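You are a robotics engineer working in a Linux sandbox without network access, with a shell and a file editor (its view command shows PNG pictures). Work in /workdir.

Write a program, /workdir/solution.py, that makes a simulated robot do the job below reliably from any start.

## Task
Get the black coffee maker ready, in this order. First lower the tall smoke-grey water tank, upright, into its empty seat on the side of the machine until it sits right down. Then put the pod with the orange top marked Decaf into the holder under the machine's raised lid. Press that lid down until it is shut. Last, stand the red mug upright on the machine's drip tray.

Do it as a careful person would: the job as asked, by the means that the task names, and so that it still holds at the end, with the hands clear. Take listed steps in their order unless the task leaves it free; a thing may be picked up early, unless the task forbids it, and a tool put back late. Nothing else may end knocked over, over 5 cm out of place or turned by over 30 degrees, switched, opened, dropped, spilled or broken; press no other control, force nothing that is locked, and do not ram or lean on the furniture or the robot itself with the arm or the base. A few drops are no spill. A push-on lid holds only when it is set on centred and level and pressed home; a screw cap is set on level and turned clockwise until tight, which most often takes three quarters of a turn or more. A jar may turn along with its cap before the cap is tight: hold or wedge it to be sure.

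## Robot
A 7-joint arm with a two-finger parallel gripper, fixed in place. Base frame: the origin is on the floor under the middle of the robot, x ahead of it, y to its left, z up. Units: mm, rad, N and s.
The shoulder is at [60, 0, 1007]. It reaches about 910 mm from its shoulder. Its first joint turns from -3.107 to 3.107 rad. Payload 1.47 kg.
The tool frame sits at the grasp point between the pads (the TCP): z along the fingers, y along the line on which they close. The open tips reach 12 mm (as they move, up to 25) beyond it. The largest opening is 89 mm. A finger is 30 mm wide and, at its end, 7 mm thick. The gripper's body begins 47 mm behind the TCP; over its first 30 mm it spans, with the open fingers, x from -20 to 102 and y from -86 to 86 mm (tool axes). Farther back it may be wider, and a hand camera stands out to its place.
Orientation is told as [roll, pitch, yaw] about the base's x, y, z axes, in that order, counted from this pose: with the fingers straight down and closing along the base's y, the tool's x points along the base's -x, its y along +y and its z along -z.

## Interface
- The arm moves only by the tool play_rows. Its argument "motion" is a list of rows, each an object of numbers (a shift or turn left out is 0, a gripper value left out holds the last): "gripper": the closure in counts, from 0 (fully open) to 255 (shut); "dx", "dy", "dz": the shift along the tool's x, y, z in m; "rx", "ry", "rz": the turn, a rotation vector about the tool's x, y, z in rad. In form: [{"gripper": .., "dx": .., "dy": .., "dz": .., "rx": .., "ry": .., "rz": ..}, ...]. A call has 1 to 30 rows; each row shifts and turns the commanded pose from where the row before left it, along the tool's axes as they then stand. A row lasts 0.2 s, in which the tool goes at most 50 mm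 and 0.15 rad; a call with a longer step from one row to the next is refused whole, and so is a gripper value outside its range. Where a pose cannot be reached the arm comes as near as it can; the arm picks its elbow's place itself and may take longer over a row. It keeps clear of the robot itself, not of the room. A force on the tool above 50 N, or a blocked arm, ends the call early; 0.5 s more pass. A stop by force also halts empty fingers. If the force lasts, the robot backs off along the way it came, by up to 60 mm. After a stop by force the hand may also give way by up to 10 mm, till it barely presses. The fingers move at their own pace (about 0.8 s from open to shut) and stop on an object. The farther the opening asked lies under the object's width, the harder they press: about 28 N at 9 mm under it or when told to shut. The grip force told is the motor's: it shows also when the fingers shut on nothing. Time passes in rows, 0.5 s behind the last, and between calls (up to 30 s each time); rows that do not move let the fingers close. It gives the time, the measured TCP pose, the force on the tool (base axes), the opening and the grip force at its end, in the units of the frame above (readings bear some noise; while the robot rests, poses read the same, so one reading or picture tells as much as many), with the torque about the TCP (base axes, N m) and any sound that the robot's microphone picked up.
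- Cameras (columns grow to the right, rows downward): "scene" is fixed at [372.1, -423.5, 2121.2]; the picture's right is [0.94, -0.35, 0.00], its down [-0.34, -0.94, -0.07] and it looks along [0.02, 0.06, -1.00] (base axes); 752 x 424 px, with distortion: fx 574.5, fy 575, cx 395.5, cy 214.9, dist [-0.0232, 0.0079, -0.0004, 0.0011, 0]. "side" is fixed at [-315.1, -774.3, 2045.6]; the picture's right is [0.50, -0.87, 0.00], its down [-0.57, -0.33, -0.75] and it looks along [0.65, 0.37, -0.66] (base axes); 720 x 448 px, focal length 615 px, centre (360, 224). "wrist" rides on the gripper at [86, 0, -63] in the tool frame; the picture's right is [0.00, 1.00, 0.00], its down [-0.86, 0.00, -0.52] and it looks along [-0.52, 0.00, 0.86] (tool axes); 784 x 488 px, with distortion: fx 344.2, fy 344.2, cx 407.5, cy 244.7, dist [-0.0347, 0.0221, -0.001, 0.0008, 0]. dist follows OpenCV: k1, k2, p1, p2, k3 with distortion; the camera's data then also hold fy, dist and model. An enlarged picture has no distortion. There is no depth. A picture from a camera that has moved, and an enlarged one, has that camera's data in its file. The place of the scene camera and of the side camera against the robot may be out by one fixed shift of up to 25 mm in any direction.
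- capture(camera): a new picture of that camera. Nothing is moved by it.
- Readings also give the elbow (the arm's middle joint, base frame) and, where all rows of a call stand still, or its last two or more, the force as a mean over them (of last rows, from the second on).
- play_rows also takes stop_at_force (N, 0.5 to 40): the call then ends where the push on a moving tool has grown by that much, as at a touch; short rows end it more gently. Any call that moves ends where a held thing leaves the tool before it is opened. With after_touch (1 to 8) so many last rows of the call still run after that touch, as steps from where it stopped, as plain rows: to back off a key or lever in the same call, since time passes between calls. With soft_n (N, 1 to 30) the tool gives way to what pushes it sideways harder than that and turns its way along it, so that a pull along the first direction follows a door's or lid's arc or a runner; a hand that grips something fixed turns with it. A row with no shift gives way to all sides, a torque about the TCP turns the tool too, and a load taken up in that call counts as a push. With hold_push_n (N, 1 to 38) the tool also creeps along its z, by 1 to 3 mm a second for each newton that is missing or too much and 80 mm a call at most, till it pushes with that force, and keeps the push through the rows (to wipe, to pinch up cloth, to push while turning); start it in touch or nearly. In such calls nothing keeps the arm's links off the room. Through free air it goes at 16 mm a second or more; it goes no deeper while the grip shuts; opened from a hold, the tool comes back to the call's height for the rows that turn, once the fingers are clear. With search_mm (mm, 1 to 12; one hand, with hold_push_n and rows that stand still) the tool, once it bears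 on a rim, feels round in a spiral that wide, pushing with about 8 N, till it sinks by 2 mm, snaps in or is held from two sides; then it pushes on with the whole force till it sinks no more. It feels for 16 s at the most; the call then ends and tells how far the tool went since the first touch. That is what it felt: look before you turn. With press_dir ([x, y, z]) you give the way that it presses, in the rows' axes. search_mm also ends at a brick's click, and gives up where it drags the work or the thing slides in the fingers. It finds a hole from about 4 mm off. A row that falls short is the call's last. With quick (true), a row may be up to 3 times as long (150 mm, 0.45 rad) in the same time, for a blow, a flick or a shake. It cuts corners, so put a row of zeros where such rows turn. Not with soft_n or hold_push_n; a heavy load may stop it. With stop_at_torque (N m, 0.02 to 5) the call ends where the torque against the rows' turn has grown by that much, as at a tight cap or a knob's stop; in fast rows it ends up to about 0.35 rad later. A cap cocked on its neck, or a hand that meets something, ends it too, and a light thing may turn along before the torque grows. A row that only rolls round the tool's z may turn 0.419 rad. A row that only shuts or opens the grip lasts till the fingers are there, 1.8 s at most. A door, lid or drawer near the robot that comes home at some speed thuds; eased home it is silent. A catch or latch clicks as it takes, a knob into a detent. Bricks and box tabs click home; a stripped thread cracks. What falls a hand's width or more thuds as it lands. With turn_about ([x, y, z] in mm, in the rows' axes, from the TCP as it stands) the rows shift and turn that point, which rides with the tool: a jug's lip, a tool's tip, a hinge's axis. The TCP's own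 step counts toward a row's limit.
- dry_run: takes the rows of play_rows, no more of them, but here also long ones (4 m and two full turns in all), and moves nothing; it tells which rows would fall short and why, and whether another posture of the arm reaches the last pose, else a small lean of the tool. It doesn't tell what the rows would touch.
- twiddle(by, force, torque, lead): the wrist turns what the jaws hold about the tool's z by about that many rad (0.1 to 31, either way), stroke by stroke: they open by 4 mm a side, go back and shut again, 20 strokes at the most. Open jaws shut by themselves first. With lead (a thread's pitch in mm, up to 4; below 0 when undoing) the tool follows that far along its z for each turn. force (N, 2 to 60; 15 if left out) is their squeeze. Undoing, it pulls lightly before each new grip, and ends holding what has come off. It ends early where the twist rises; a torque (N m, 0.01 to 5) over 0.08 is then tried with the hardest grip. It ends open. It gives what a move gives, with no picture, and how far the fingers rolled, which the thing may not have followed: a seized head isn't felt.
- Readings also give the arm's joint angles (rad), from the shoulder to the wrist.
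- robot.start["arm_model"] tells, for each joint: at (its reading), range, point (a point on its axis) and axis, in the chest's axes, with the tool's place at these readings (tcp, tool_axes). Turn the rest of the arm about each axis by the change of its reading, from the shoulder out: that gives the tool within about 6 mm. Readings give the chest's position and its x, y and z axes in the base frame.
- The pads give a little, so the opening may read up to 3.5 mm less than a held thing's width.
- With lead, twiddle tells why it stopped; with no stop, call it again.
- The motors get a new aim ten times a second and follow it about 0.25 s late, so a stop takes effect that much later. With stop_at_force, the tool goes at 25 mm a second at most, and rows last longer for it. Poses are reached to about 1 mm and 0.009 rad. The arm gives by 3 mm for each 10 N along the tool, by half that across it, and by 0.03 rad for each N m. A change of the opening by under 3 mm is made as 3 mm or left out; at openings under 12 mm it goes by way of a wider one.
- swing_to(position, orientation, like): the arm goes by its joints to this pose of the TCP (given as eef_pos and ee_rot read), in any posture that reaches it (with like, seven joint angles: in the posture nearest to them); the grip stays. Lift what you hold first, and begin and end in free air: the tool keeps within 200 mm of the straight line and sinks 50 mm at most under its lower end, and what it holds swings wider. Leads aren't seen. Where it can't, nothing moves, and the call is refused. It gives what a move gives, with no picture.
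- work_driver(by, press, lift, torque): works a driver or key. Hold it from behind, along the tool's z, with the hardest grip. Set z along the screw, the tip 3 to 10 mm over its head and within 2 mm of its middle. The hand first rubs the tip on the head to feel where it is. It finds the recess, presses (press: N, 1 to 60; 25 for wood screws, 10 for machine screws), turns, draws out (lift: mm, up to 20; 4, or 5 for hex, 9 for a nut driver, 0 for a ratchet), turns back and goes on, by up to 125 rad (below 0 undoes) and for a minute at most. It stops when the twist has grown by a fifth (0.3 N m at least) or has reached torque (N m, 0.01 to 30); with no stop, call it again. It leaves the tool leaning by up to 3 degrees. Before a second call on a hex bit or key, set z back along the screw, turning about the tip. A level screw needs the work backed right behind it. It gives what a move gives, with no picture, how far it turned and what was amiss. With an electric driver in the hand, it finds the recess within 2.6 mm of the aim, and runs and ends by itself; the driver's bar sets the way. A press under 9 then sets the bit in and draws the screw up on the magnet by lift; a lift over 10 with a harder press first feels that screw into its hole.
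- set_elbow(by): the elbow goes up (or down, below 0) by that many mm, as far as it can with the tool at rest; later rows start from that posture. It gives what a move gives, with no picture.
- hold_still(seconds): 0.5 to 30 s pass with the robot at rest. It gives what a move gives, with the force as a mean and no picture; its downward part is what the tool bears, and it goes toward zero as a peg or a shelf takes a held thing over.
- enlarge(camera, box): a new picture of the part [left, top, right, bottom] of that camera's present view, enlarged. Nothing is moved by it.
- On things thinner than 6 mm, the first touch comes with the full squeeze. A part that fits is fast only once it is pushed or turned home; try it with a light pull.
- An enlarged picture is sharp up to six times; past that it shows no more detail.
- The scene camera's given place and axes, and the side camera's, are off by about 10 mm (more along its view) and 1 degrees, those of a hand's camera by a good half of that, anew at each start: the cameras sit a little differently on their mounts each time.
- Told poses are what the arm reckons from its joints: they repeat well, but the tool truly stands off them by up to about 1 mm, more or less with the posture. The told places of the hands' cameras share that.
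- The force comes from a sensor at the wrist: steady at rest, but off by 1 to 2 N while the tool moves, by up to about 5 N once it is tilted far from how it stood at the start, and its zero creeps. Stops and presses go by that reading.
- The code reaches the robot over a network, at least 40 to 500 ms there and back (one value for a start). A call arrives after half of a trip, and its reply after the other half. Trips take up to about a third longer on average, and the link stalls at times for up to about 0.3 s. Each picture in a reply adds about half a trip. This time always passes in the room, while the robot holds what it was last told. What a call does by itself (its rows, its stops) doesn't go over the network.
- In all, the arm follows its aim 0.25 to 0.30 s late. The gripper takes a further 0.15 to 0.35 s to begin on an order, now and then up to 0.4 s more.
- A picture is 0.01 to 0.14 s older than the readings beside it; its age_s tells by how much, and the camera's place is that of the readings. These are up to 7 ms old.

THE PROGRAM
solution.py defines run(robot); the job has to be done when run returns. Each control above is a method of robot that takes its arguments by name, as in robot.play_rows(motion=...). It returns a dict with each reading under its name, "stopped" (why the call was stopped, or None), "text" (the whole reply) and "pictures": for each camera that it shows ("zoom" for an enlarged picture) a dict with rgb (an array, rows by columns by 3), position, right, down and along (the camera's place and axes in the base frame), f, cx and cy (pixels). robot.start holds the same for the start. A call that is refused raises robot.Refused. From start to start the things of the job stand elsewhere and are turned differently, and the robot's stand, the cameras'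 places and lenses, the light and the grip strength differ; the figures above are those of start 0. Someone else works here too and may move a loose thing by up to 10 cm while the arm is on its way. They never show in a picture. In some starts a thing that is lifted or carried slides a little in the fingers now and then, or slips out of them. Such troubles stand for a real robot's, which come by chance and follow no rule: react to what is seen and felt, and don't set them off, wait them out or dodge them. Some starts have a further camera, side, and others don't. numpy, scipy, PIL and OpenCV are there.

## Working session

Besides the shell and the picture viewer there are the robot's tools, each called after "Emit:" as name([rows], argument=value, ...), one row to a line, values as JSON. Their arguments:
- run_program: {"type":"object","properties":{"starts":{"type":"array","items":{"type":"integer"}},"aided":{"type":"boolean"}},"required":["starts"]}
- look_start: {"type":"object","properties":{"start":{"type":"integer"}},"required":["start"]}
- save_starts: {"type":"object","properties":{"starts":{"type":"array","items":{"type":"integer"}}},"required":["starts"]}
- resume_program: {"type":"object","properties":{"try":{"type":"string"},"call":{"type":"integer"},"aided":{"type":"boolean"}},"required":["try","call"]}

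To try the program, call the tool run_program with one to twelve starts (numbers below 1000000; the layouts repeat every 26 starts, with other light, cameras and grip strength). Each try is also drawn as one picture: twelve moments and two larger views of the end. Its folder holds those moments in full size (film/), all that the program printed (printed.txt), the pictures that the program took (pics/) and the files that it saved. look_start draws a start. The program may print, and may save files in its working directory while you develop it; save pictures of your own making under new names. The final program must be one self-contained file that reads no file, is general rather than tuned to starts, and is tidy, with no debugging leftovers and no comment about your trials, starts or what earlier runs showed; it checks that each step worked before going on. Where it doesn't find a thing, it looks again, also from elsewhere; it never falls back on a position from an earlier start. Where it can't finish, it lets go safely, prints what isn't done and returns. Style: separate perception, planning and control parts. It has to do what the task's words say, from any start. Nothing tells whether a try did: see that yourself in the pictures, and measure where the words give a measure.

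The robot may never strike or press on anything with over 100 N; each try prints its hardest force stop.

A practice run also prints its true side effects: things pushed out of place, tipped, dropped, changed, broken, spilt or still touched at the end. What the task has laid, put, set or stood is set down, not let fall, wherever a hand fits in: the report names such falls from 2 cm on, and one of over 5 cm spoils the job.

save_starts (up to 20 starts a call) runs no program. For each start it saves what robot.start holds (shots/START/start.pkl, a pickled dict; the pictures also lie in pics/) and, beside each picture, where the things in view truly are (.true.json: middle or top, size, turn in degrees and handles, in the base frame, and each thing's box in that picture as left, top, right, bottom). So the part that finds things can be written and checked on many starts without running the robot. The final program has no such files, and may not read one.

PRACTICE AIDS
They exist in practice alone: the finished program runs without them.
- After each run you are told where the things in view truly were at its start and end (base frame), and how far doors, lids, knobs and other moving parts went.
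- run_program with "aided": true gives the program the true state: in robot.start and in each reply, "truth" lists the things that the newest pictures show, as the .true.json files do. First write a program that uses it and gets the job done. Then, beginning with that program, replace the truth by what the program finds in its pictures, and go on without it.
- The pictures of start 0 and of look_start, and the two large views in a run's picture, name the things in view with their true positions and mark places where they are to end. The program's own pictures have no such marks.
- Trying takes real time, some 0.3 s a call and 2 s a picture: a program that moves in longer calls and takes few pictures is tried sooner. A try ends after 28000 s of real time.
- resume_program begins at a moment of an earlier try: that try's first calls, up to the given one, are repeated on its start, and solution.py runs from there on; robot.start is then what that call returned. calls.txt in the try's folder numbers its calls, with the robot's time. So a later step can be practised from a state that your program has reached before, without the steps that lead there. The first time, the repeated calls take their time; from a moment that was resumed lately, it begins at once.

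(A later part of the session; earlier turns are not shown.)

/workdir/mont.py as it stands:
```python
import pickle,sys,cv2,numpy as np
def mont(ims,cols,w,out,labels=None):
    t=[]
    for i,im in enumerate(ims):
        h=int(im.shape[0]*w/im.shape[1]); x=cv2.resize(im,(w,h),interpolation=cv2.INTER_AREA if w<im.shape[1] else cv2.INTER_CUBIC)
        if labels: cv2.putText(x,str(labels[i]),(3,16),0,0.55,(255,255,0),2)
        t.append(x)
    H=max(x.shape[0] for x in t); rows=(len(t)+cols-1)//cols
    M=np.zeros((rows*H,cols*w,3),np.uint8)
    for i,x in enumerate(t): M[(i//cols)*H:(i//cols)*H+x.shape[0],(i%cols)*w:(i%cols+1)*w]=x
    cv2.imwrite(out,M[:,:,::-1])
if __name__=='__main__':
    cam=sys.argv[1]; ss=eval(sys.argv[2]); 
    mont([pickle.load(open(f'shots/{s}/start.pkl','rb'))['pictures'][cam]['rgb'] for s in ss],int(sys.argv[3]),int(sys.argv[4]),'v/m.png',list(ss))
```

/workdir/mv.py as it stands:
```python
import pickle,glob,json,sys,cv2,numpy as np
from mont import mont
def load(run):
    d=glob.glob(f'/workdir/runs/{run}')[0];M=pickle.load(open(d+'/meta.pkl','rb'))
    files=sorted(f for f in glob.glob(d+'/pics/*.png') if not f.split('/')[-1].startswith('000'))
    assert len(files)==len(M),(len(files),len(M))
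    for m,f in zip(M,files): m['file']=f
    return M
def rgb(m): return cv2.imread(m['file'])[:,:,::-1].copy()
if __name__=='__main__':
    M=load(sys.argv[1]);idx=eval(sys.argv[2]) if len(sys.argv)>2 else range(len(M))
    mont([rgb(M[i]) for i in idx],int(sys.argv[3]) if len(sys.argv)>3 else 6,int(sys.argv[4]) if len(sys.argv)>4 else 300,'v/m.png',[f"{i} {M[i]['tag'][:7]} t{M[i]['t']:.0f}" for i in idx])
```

Emit:
run_program(starts=[65,66,67,68,69,70,71,72], aided=true)

```text
start 65: the program ran to its end; ended at 148 s after 99 calls; force stops 0; side effects: none; picture: runs/027_start65/film.png
truly, at the start (base frame, mm): water tank middle [270.0, 440.0, 1040.0], turned 0.0 degrees; water tank seat top [262.0, 672.0, 935.0], turned 0.0 degrees; coffee pod middle [645.0, 350.0, 936.0], turned 22.0 degrees; pod holder top [380.0, 515.0, 1130.0], turned 0.0 degrees; pod lid middle [380.0, 537.0, 1240.0], turned to 61.9 degrees (shut 0.0, open 75.0); mug middle [662.0, 468.0, 963.0], turned 7.0 degrees; drip tray top [380.0, 515.0, 935.0], turned 0.0 degrees
truly, at the end (base frame, mm): water tank middle [262.0, 673.0, 1060.0], turned 0.0 degrees; coffee pod middle [479.0, 427.0, 934.0], turned 34.0 degrees; pod holder top [380.0, 515.0, 1130.0], turned 0.0 degrees; pod lid middle [380.0, 537.0, 1240.0], turned to 61.8 degrees (shut 0.0, open 75.0); mug middle [662.0, 468.0, 963.0], turned 7.0 degrees; drip tray top [380.0, 515.0, 935.0], turned 0.0 degrees; chip clip jaw middle [792.0, 591.0, 927.0], turned to -0.0 degrees (shut 0.0, open 24.0); chip clip middle [781.0, 589.0, 920.0], turned 100.0 degrees; coffee pod middle [637.0, 624.0, 940.0], turned 90.0 degrees; coffee pod box middle [587.0, 675.0, 1035.0], turned 90.0 degrees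; coffee pod middle [637.0, 675.0, 940.0], turned 130.0 degrees; coffee pod middle [583.0, 675.0, 940.0], turned -110.0 degrees; lens wipes box middle [925.0, 620.0, 951.0], turned 86.0 degrees; coffee pod middle [637.0, 726.0, 940.0], turned 170.0 degrees; coffee pod middle [583.0, 726.0, 940.0], turned -70.0 degrees; utensil drawer middle [898.0, 597.0, 779.0], slid to 0.0 (shut 0.0, open 444.0)
truly, parts that move: pod lid turns from 0 (shut) to 75 (open) degrees: 61.9 at the start, 61.8 to 61.9 on the way, 61.8 at the end; large cup button slides from 0 (shut) to 2 (open) mm: -0 at the start, -0 to -0 on the way, -0 at the end; small cup button slides from 0 (shut) to 2 (open) mm: -0 at the start, -0 to -0 on the way, -0 at the end; coffee maker power button slides from 0 (shut) to 2 (open) mm: -0 at the start, -0 to -0 on the way, -0 at the end; disc tray slides from 0 (shut) to 135 (open) mm: 0 at the start, 0 to 0 on the way, 0 at the end; radio power button slides from 0 (shut) to 2 (open) mm: -0 at the start, -0 to -0 on the way, -0 at the end; disc play button slides from 0 (shut) to 2 (open) mm: -0 at the start, -0 to -0 on the way, -0 at the end; next track button slides from 0 (shut) to 2 (open) mm: -0 at the start, -0 to -0 on the way, -0 at the end
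base error [-0.1 -0.9] 0.08 t 22.6
tank:wall c8 h90 d40 [-110.1  -75.3  915. ]
pod:top c9 h90 d18 [ 265.6 -164.4  915. ]
  t 98.0 STOP stopped in row 15: the held thing left the tool; the commanded pose is now the measured one None [  58.2 -131.4  990.8] 9.6 [0.4 1.1 0.7]
The pod slipped out; looking again.
  t118.8 pic26 update pod None
  t123.0 pic27 update pod None
  t128.7 pic28 update pod None
  t140.4 pic29 update pod None
  t148.1 pic30 update pod None
Stopped: the pod is nowhere to be seen. Not done: the pod is not in the holder; the lid is not shut; the mug is not on the drip tray.

start 66: the program ran to its end; ended at 223 s after 159 calls; force stops 0; side effects: none; picture: runs/027_start66/film.png
truly, at the start (base frame, mm): water tank middle [220.0, 390.0, 1040.0], turned 0.0 degrees; water tank seat top [212.0, 622.0, 935.0], turned 0.0 degrees; coffee pod middle [319.0, 350.0, 936.0], turned -40.0 degrees; pod holder top [330.0, 465.0, 1130.0], turned 0.0 degrees; pod lid middle [330.0, 487.0, 1240.0], turned to 61.9 degrees (shut 0.0, open 75.0); mug middle [542.0, 388.0, 963.0], turned 165.0 degrees; drip tray top [330.0, 465.0, 935.0], turned 0.0 degrees
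truly, at the end (base frame, mm): water tank middle [211.0, 622.0, 1060.0], turned 0.0 degrees; coffee pod middle [328.0, 465.0, 1151.0], turned -54.0 degrees; pod holder top [330.0, 465.0, 1130.0], turned 0.0 degrees; pod lid middle [330.0, 461.0, 1189.0], turned to -0.0 degrees (shut 0.0, open 75.0); mug middle [311.0, 459.0, 983.0], turned 167.0 degrees; drip tray top [330.0, 465.0, 935.0], turned 0.0 degrees; pod coffee maker middle [291.0, 555.0, 1062.0], turned 0.0 degrees; large cup button middle [365.0, 605.0, 1212.0], slid to -0.0 (shut 0.0, open 2.0); small cup button middle [295.0, 605.0, 1212.0], slid to -0.0 (shut 0.0, open 2.0); coffee drawer middle [408.0, 547.0, 779.0], slid to 0.0 (shut 0.0, open 444.0); coffee pod box middle [537.0, 625.0, 1035.0], turned 90.0 degrees; coffee pod middle [533.0, 625.0, 940.0], turned -110.0 degrees; coffee maker power button middle [330.0, 665.0, 1212.0], slid to -0.0 (shut 0.0, open 2.0); coffee pod middle [587.0, 625.0, 940.0], turned 130.0 degrees; coffee pod middle [533.0, 676.0, 940.0], turned -70.0 degrees; coffee pod middle [587.0, 676.0, 940.0], turned 170.0 degrees
truly, parts that move: pod lid turns from 0 (shut) to 75 (open) degrees: 61.9 at the start, -0 to 61.9 on the way, -0 at the end; large cup button slides from 0 (shut) to 2 (open) mm: -0 at the start, -0 to -0 on the way, -0 at the end; small cup button slides from 0 (shut) to 2 (open) mm: -0 at the start, -0 to -0 on the way, -0 at the end; coffee maker power button slides from 0 (shut) to 2 (open) mm: -0 at the start, -0 to -0 on the way, -0 at the end; disc tray slides from 0 (shut) to 135 (open) mm: 0 at the start, 0 to 0 on the way, 0 at the end; radio power button slides from 0 (shut) to 2 (open) mm: -0 at the start, -0 to -0 on the way, -0 at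 the end; coffee drawer slides from 0 (shut) to 444 (open) mm: 0 at the start, 0 to 0 on the way, 0 at the end; disc play button slides from 0 (shut) to 2 (open) mm: -0 at the start, -0 to -0 on the way, -0 at the end
base error [ 2.1 -0.8] -0.01 t 21.7
tank:wall c8 h90 d40 [-110.1  -75.   915. ]
pod:top c9 h105 d18 [ -10.9 -114.7  915. ]
mug:body c6 h104 d8 [230.5 -83.  915. ]
  t172.9 pic34 check_place mug None
The mug is not where it was; looking again.
mug:body c6 h94 d8 [ 299.8 -104.   915. ]
The coffee maker is ready.

start 67: the program ran to its end; ended at 261 s after 192 calls; force stops 0; side effects: none; picture: runs/027_start67/film.png
truly, at the start (base frame, mm): water tank middle [420.0, 290.0, 1040.0], turned 0.0 degrees; water tank seat top [412.0, 522.0, 935.0], turned 0.0 degrees; coffee pod middle [833.0, 237.0, 936.0], turned 94.0 degrees; pod holder top [530.0, 365.0, 1130.0], turned 0.0 degrees; pod lid middle [530.0, 387.0, 1240.0], turned to 61.9 degrees (shut 0.0, open 75.0); mug middle [726.0, 377.0, 963.0], turned 175.0 degrees; drip tray top [530.0, 365.0, 935.0], turned 0.0 degrees
truly, at the end (base frame, mm): water tank middle [411.0, 522.0, 1060.0], turned 0.0 degrees; coffee pod middle [530.0, 366.0, 1151.0], turned 125.0 degrees; pod holder top [530.0, 365.0, 1130.0], turned 0.0 degrees; pod lid middle [530.0, 361.0, 1189.0], turned to -0.0 degrees (shut 0.0, open 75.0); mug middle [525.0, 344.0, 983.0], turned -106.0 degrees; drip tray top [530.0, 365.0, 935.0], turned 0.0 degrees; pod coffee maker middle [491.0, 455.0, 1062.0], turned 0.0 degrees; small cup button middle [495.0, 505.0, 1212.0], slid to -0.0 (shut 0.0, open 2.0); large cup button middle [565.0, 505.0, 1212.0], slid to -0.0 (shut 0.0, open 2.0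); coffee pod middle [733.0, 474.0, 940.0], turned -150.0 degrees; coffee drawer middle [608.0, 447.0, 779.0], slid to 0.0 (shut 0.0, open 444.0); coffee maker power button middle [530.0, 565.0, 1212.0], slid to -0.0 (shut 0.0, open 2.0); coffee pod middle [787.0, 474.0, 940.0], turned 90.0 degrees
truly, parts that move: pod lid turns from 0 (shut) to 75 (open) degrees: 61.9 at the start, -0 to 61.9 on the way, -0 at the end; large cup button slides from 0 (shut) to 2 (open) mm: -0 at the start, -0 to -0 on the way, -0 at the end; small cup button slides from 0 (shut) to 2 (open) mm: -0 at the start, -0 to -0 on the way, -0 at the end; coffee maker power button slides from 0 (shut) to 2 (open) mm: -0 at the start, -0 to -0 on the way, -0 at the end; disc tray slides from 0 (shut) to 135 (open) mm: 0 at the start, 0 to 0 on the way, 0 at the end; radio power button slides from 0 (shut) to 2 (open) mm: -0 at the start, -0 to -0 on the way, -0 at the end; chip clip jaw turns from 0 (shut) to 24 (open) degrees: -0 at the start, -0 to -0 on the way, -0 at the end; coffee drawer slides from 0 (shut) to 444 (open) mm: 0 at the start, 0 to 0 on the way, 0 at the end
base error [ 0.2 -1.2] -0.06 t 25.4
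tank:wall c7 h90 d40 [-110.2  -74.7  915. ]
pod:top c9 h60 d18 [ 301.3 -127.8  915. ]
mug:*brim c8 h69 d45 [213.7   9.9 915. ]
mug:handle c6 h48 d30 [  -0.6 -133.6  915. ]
The coffee maker is ready.

start 68: the program ran to its end; ended at 250 s after 151 calls; force stops 0; side effects: none; picture: runs/027_start68/film.png
truly, at the start (base frame, mm): water tank middle [320.0, 390.0, 1040.0], turned 0.0 degrees; water tank seat top [312.0, 622.0, 935.0], turned 0.0 degrees; coffee pod middle [611.0, 303.0, 936.0], turned 103.0 degrees; pod holder top [430.0, 465.0, 1130.0], turned 0.0 degrees; pod lid middle [430.0, 487.0, 1240.0], turned to 61.9 degrees (shut 0.0, open 75.0); mug middle [729.0, 351.0, 963.0], turned -95.0 degrees; drip tray top [430.0, 465.0, 935.0], turned 0.0 degrees
truly, at the end (base frame, mm): water tank middle [313.0, 623.0, 1060.0], turned 0.0 degrees; coffee pod middle [431.0, 464.0, 1151.0], turned 119.0 degrees; pod holder top [430.0, 465.0, 1130.0], turned 0.0 degrees; pod lid middle [430.0, 461.0, 1189.0], turned to -0.0 degrees (shut 0.0, open 75.0); mug middle [436.0, 443.0, 983.0], turned -76.0 degrees; drip tray top [430.0, 465.0, 935.0], turned 0.0 degrees; pod coffee maker middle [391.0, 555.0, 1062.0], turned 0.0 degrees; coffee pod middle [633.0, 574.0, 940.0], turned -150.0 degrees; large cup button middle [465.0, 605.0, 1212.0], slid to -0.0 (shut 0.0, open 2.0); small cup button middle [395.0, 605.0, 1212.0], slid to -0.0 (shut 0.0, open 2.0); coffee pod middle [687.0, 574.0, 940.0], turned 90.0 degrees; coffee drawer middle [508.0, 547.0, 779.0], slid to 0.0 (shut 0.0, open 444.0); coffee pod box middle [637.0, 625.0, 1035.0], turned 90.0 degrees; coffee pod middle [633.0, 625.0, 940.0], turned -110.0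 degrees; coffee maker power button middle [430.0, 665.0, 1212.0], slid to -0.0 (shut 0.0, open 2.0); coffee pod middle [687.0, 625.0, 940.0], turned 130.0 degrees
truly, parts that move: pod lid turns from 0 (shut) to 75 (open) degrees: 61.9 at the start, -0 to 61.9 on the way, -0 at the end; large cup button slides from 0 (shut) to 2 (open) mm: -0 at the start, -0 to -0 on the way, -0 at the end; small cup button slides from 0 (shut) to 2 (open) mm: -0 at the start, -0 to -0 on the way, -0 at the end; coffee maker power button slides from 0 (shut) to 2 (open) mm: -0 at the start, -0 to -0 on the way, -0 at the end; radio power button slides from 0 (shut) to 2 (open) mm: -0 at the start, -0 to -0 on the way, -0 at the end; disc tray slides from 0 (shut) to 135 (open) mm: 0 at the start, 0 to 0 on the way, 0 at the end; disc play button slides from 0 (shut) to 2 (open) mm: -0 at the start, -0 to -0 on the way, -0 at the end; coffee drawer slides from 0 (shut) to 444 (open) mm: 0 at the start, 0 to 0 on the way, 0 at the end
  swing off [0.37, -1.03, 0.18, 2.38, 0.76, 0.78, -0.66] [1.8, -0.74, -0.31, 1.88, 2.34, -0.97, -2.55] None
base error [-0.3  0.8] 0.3 t 44.2
tank:wall c8 h90 d40 [-109.5  -74.9  915. ]
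pod:top c8 h75 d18 [ 180.9 -161.3  915. ]
mug:handle c5 h88 d30 [301.3 -95.  915. ]
The coffee maker is ready.

start 69: the program ran to its end; ended at 324 s after 210 calls; force stops 0; side effects: none; picture: runs/027_start69/film.png
truly, at the start (base frame, mm): water tank middle [440.0, -116.0, 1040.0], turned -143.0 degrees; water tank seat top [590.0, 148.0, 935.0], turned -45.0 degrees; coffee pod middle [767.0, -255.0, 936.0], turned 146.0 degrees; pod holder top [562.0, -46.0, 1130.0], turned -45.0 degrees; pod lid middle [577.0, -31.0, 1240.0], turned to 61.9 degrees (shut 0.0, open 75.0); mug middle [677.0, -362.0, 963.0], turned 119.0 degrees; drip tray top [562.0, -46.0, 935.0], turned -45.0 degrees; small cup button middle [636.0, 78.0, 1212.0], slid to -0.0 (shut 0.0, open 2.0); large cup button middle [686.0, 28.0, 1212.0], slid to -0.0 (shut 0.0, open 2.0); pod coffee maker middle [598.0, 46.0, 1062.0], turned -45.0 degrees; coffee maker power button middle [704.0, 95.0, 1212.0], slid to -0.0 (shut 0.0, open 2.0); whiskey glass middle [459.0, 471.0, 1260.0], turned -33.0 degrees
truly, at the end (base frame, mm): water tank middle [589.0, 149.0, 1060.0], turned -45.0 degrees; coffee pod middle [561.0, -45.0, 1151.0], turned -179.0 degrees; pod lid middle [559.0, -49.0, 1189.0], turned to -0.0 degrees (shut 0.0, open 75.0); mug middle [543.0, -53.0, 983.0], turned -165.0 degrees; drip tray top [562.0, -46.0, 935.0], turned -45.0 degrees; pod coffee maker middle [598.0, 46.0, 1062.0], turned -45.0 degrees; small cup button middle [636.0, 78.0, 1212.0], slid to -0.0 (shut 0.0, open 2.0); large cup button middle [686.0, 28.0, 1212.0], slid to -0.0 (shut 0.0, open 2.0); coffee maker power button middle [704.0, 95.0, 1212.0], slid to -0.0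 (shut 0.0, open 2.0); coffee drawer middle [675.0, -43.0, 779.0], slid to 0.0 (shut 0.0, open 444.0); coffee pod middle [783.0, -112.0, 940.0], turned 165.0 degrees
truly, parts that move: pod lid turns from 0 (shut) to 75 (open) degrees: 61.9 at the start, -0 to 61.9 on the way, -0 at the end; small cup button slides from 0 (shut) to 2 (open) mm: -0 at the start, -0 to -0 on the way, -0 at the end; large cup button slides from 0 (shut) to 2 (open) mm: -0 at the start, -0 to -0 on the way, -0 at the end; coffee maker power button slides from 0 (shut) to 2 (open) mm: -0 at the start, -0 to -0 on the way, -0 at the end; disc tray slides from 0 (shut) to 135 (open) mm: 0 at the start, 0 to 0 on the way, 0 at the end; radio power button slides from 0 (shut) to 2 (open) mm: -0 at the start, -0 to -0 on the way, -0 at the end; disc play button slides from 0 (shut) to 2 (open) mm: -0 at the start, -0 to -0 on the way, -0 at the end; left dish cabinet door turns from 0 (shut) to 100 (open) degrees: 0 at the start, 0 to 0 on the way, 0 at the end
base error [-0.1 -1.3] -0.08 t 29.0
tank:wall c12 h-8 d40 [ -37.2 -136.2  915. ]
  swing off [0.48, -1.12, -0.81, 1.98, 0.03, 1.35, -0.63] [0.04, -0.75, -0.77, 1.95, 0.48, 1.48, -1.02] None
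  t96.2 pic19 set_down tank error [-5.3 -0.1  0.6] yaw -1 tilt 1.3 true 0
pod:*top c5 h45 d65 [292.9  -2.9 915. ]
  t119.5 pic23 check_place pod None
The pod is not where it was; looking again.
pod:top c9 h60 d18 [196.1 -23.  915. ]
mug:*brim c5 h12 d65 [ 321.5 -148.7  915. ]
mug:handle c5 h48 d30 [ 239.4 -134.5  915. ]
The coffee maker is ready.

start 70: the program ran to its end; ended at 340 s after 217 calls; force stops 0; side effects: none; picture: runs/027_start70/film.png
truly, at the start (base frame, mm): water tank middle [337.0, 339.0, 1040.0], turned 84.0 degrees; water tank seat top [312.0, 622.0, 935.0], turned 0.0 degrees; coffee pod middle [713.0, 325.0, 936.0], turned 151.0 degrees; pod holder top [430.0, 465.0, 1130.0], turned 0.0 degrees; pod lid middle [430.0, 487.0, 1240.0], turned to 61.9 degrees (shut 0.0, open 75.0); mug middle [642.0, 458.0, 963.0], turned 37.0 degrees; drip tray top [430.0, 465.0, 935.0], turned 0.0 degrees
truly, at the end (base frame, mm): water tank middle [314.0, 623.0, 1060.0], turned 180.0 degrees; water tank seat top [312.0, 622.0, 935.0], turned 0.0 degrees; coffee pod middle [431.0, 465.0, 1151.0], turned -171.0 degrees; pod holder top [430.0, 465.0, 1130.0], turned 0.0 degrees; pod lid middle [430.0, 461.0, 1189.0], turned to -0.0 degrees (shut 0.0, open 75.0); mug middle [444.0, 465.0, 983.0], turned 44.0 degrees; drip tray top [430.0, 465.0, 935.0], turned 0.0 degrees; pod coffee maker middle [391.0, 555.0, 1062.0], turned 0.0 degrees; small cup button middle [395.0, 605.0, 1212.0], slid to -0.0 (shut 0.0, open 2.0); large cup button middle [465.0, 605.0, 1212.0], slid to -0.0 (shut 0.0, open 2.0); coffee drawer middle [508.0, 547.0, 779.0], slid to 0.0 (shut 0.0, open 444.0); coffee maker power button middle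 [430.0, 665.0, 1212.0], slid to -0.0 (shut 0.0, open 2.0); coffee pod middle [633.0, 625.0, 940.0], turned -110.0 degrees; coffee pod box middle [637.0, 625.0, 1035.0], turned 90.0 degrees; coffee pod middle [687.0, 625.0, 940.0], turned 130.0 degrees; coffee pod middle [633.0, 676.0, 940.0], turned -70.0 degrees
truly, parts that move: pod lid turns from 0 (shut) to 75 (open) degrees: 61.9 at the start, -0 to 61.9 on the way, -0 at the end; large cup button slides from 0 (shut) to 2 (open) mm: -0 at the start, -0 to -0 on the way, -0 at the end; small cup button slides from 0 (shut) to 2 (open) mm: -0 at the start, -0 to -0 on the way, -0 at the end; coffee maker power button slides from 0 (shut) to 2 (open) mm: -0 at the start, -0 to -0 on the way, -0 at the end; radio power button slides from 0 (shut) to 2 (open) mm: -0 at the start, -0 to -0 on the way, -0 at the end; disc play button slides from 0 (shut) to 2 (open) mm: -0 at the start, -0 to -0 on the way, -0 at the end; disc tray slides from 0 (shut) to 135 (open) mm: 0 at the start, 0 to 0 on the way, 0 at the end; next track button slides from 0 (shut) to 2 (open) mm: -0 at the start, -0 to -0 on the way, -0 at the end
  swing off [0.37, -1.03, 0.18, 2.38, 0.76, 0.78, -0.66] [1.8, -0.74, -0.31, 1.88, 2.34, -0.97, -2.56] None
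  t44.2 pic5 update mug None
base error [-0.2 -0.6] 0.27 t 44.2
tank:wall c17 h-6 d40 [ -92.7 -126.2  915. ]
The arm found no way to where it was to go; looking again.
tank:wall c17 h-6 d40 [ -92.5 -126.8  915. ]
pod:top c9 h60 d18 [ 283.  -139.3  915. ]
  t183.1 pic29 slid pod [-1.   0.1 -1. ] 3.2 at [  -0.9 -105.3  939. ]
  t250.8 pic37 update mug None
  t254.5 pic38 update mug None
  t262.2 pic39 update mug None
  t267.6 pic40 update mug None
  t273.4 pic41 update mug None
  t279.1 pic42 update mug None
mug:body c6 h68 d8 [197.9 -16.5 915. ]
The coffee maker is ready.

start 71: the program ran to its end; ended at 234 s after 175 calls; force stops 0; side effects: none; picture: runs/027_start71/film.png
truly, at the start (base frame, mm): water tank middle [420.0, 290.0, 1040.0], turned 0.0 degrees; water tank seat top [412.0, 522.0, 935.0], turned 0.0 degrees; coffee pod middle [721.0, 289.0, 936.0], turned -80.0 degrees; pod holder top [530.0, 365.0, 1130.0], turned 0.0 degrees; pod lid middle [530.0, 387.0, 1240.0], turned to 61.9 degrees (shut 0.0, open 75.0); mug middle [905.0, 218.0, 963.0], turned 164.0 degrees; drip tray top [530.0, 365.0, 935.0], turned 0.0 degrees
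truly, at the end (base frame, mm): water tank middle [409.0, 523.0, 1060.0], turned 1.0 degrees; coffee pod middle [528.0, 366.0, 1151.0], turned -65.0 degrees; pod holder top [530.0, 365.0, 1130.0], turned 0.0 degrees; pod lid middle [530.0, 361.0, 1189.0], turned to -0.0 degrees (shut 0.0, open 75.0); mug middle [521.0, 346.0, 983.0], turned -120.0 degrees; drip tray top [530.0, 365.0, 935.0], turned 0.0 degrees; pod coffee maker middle [491.0, 455.0, 1062.0], turned 0.0 degrees; small cup button middle [495.0, 505.0, 1212.0], slid to -0.0 (shut 0.0, open 2.0); large cup button middle [565.0, 505.0, 1212.0], slid to -0.0 (shut 0.0, open 2.0); coffee maker power button middle [530.0, 565.0, 1212.0], slid to -0.0 (shut 0.0, open 2.0); coffee drawer middle [608.0, 447.0, 779.0], slid to 0.0 (shut 0.0, open 444.0)
truly, parts that move: pod lid turns from 0 (shut) to 75 (open) degrees: 61.9 at the start, -0 to 61.9 on the way, -0 at the end; large cup button slides from 0 (shut) to 2 (open) mm: -0 at the start, -0 to -0 on the way, -0 at the end; small cup button slides from 0 (shut) to 2 (open) mm: -0 at the start, -0 to -0 on the way, -0 at the end; coffee maker power button slides from 0 (shut) to 2 (open) mm: -0 at the start, -0 to -0 on the way, -0 at the end; disc tray slides from 0 (shut) to 135 (open) mm: 0 at the start, 0 to 0 on the way, 0 at the end; radio power button slides from 0 (shut) to 2 (open) mm: -0 at the start, -0 to -0 on the way, -0 at the end; chip clip jaw turns from 0 (shut) to 24 (open) degrees: -0 at the start, -0 to -0 on the way, -0 at the end; coffee drawer slides from 0 (shut) to 444 (open) mm: 0 at the start, 0 to 0 on the way, 0 at the end
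base error [ 1.6 -2.2] -0.34 t 21.4
tank:wall c8 h90 d40 [-110.2  -75.2  915. ]
pod:top c8 h75 d18 [190.6 -76.3 915. ]
  t113.3 pic28 in_hand pod error [ 0.1 -6.4 -6.2] yaw 80 tilt 7.4 true 0
  t113.3 pic28 slid pod [-1.5 -5.  -5.3] 7.4 at [  -1.9   -5.4 1124.3]
  t119.7 pic29 set_down pod error [ 0.1 -3.1 -2.9] yaw 80 tilt 6.6 true 0
mug:*brim c9 h27 d12 [ 391.7 -155.   915. ]
  t171.6 pic37 check_place mug error [-1.2 -4.2  0. ] yaw -2 tilt 0.0 true 0
mug:handle c4 h48 d30 [ 169.3 -135.   915. ]
The coffee maker is ready.

start 72: the program ran to its end; ended at 224 s after 145 calls; force stops 0; side effects: none; picture: runs/027_start72/film.png
truly, at the start (base frame, mm): water tank middle [490.0, -320.0, 1040.0], turned -90.0 degrees; water tank seat top [722.0, -312.0, 935.0], turned -90.0 degrees; coffee pod middle [408.0, -527.0, 936.0], turned 14.0 degrees; pod holder top [565.0, -430.0, 1130.0], turned -90.0 degrees; pod lid middle [587.0, -430.0, 1240.0], turned to 61.9 degrees (shut 0.0, open 75.0); mug middle [438.0, -785.0, 963.0], turned 148.0 degrees; drip tray top [565.0, -430.0, 935.0], turned -90.0 degrees
truly, at the end (base frame, mm): water tank middle [723.0, -312.0, 1060.0], turned -90.0 degrees; coffee pod middle [565.0, -430.0, 1151.0], turned 13.0 degrees; pod holder top [565.0, -430.0, 1130.0], turned -90.0 degrees; pod lid middle [561.0, -430.0, 1189.0], turned to -0.0 degrees (shut 0.0, open 75.0); mug middle [544.0, -434.0, 983.0], turned -165.0 degrees; drip tray top [565.0, -430.0, 935.0], turned -90.0 degrees; pod coffee maker middle [655.0, -391.0, 1062.0], turned -90.0 degrees; large cup button middle [705.0, -465.0, 1212.0], slid to -0.0 (shut 0.0, open 2.0); small cup button middle [705.0, -395.0, 1212.0],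 slid to -0.0 (shut 0.0, open 2.0); coffee drawer middle [647.0, -508.0, 779.0], slid to 0.0 (shut 0.0, open 444.0); coffee pod box middle [725.0, -637.0, 1035.0], turned 0.0 degrees; coffee pod middle [725.0, -633.0, 940.0], turned 160.0 degrees; coffee maker power button middle [765.0, -430.0, 1212.0], slid to -0.0 (shut 0.0, open 2.0); coffee pod middle [725.0, -687.0, 940.0], turned 40.0 degrees
truly, parts that move: pod lid turns from 0 (shut) to 75 (open) degrees: 61.9 at the start, -0 to 61.9 on the way, -0 at the end; small cup button slides from 0 (shut) to 2 (open) mm: -0 at the start, -0 to -0 on the way, -0 at the end; large cup button slides from 0 (shut) to 2 (open) mm: -0 at the start, -0 to -0 on the way, -0 at the end; coffee maker power button slides from 0 (shut) to 2 (open) mm: -0 at the start, -0 to -0 on the way, -0 at the end; disc tray slides from 0 (shut) to 135 (open) mm: 0 at the start, 0 to 0 on the way, 0 at the end; radio power button slides from 0 (shut) to 2 (open) mm: -0 at the start, -0 to -0 on the way, -0 at the end; coffee drawer slides from 0 (shut) to 444 (open) mm: 0 at the start, 0 to 0 on the way, 0 at the end; chip clip jaw turns from 0 (shut) to 24 (open) degrees: -0 at the start, -0 to -0 on the way, -0 at the end
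base error [-0.  -0.7] 0.43 t 31.2
tank:wall c8 h90 d40 [-109.9  -75.5  915. ]
  t79.7 pic17 set_down tank error [11.5  2.1 -3.1] yaw 0 tilt 2.7 true 0
pod:top c8 h90 d18 [  97.6 -156.   915. ]
mug:handle c5 h60 d30 [ 366. -111.  915.]
The coffee maker is ready.
```

```bash
cd /workdir
python3 mv.py 027_start65 "[24,25,26,27,28,29]" 3 520
```

```text
(no output)
```

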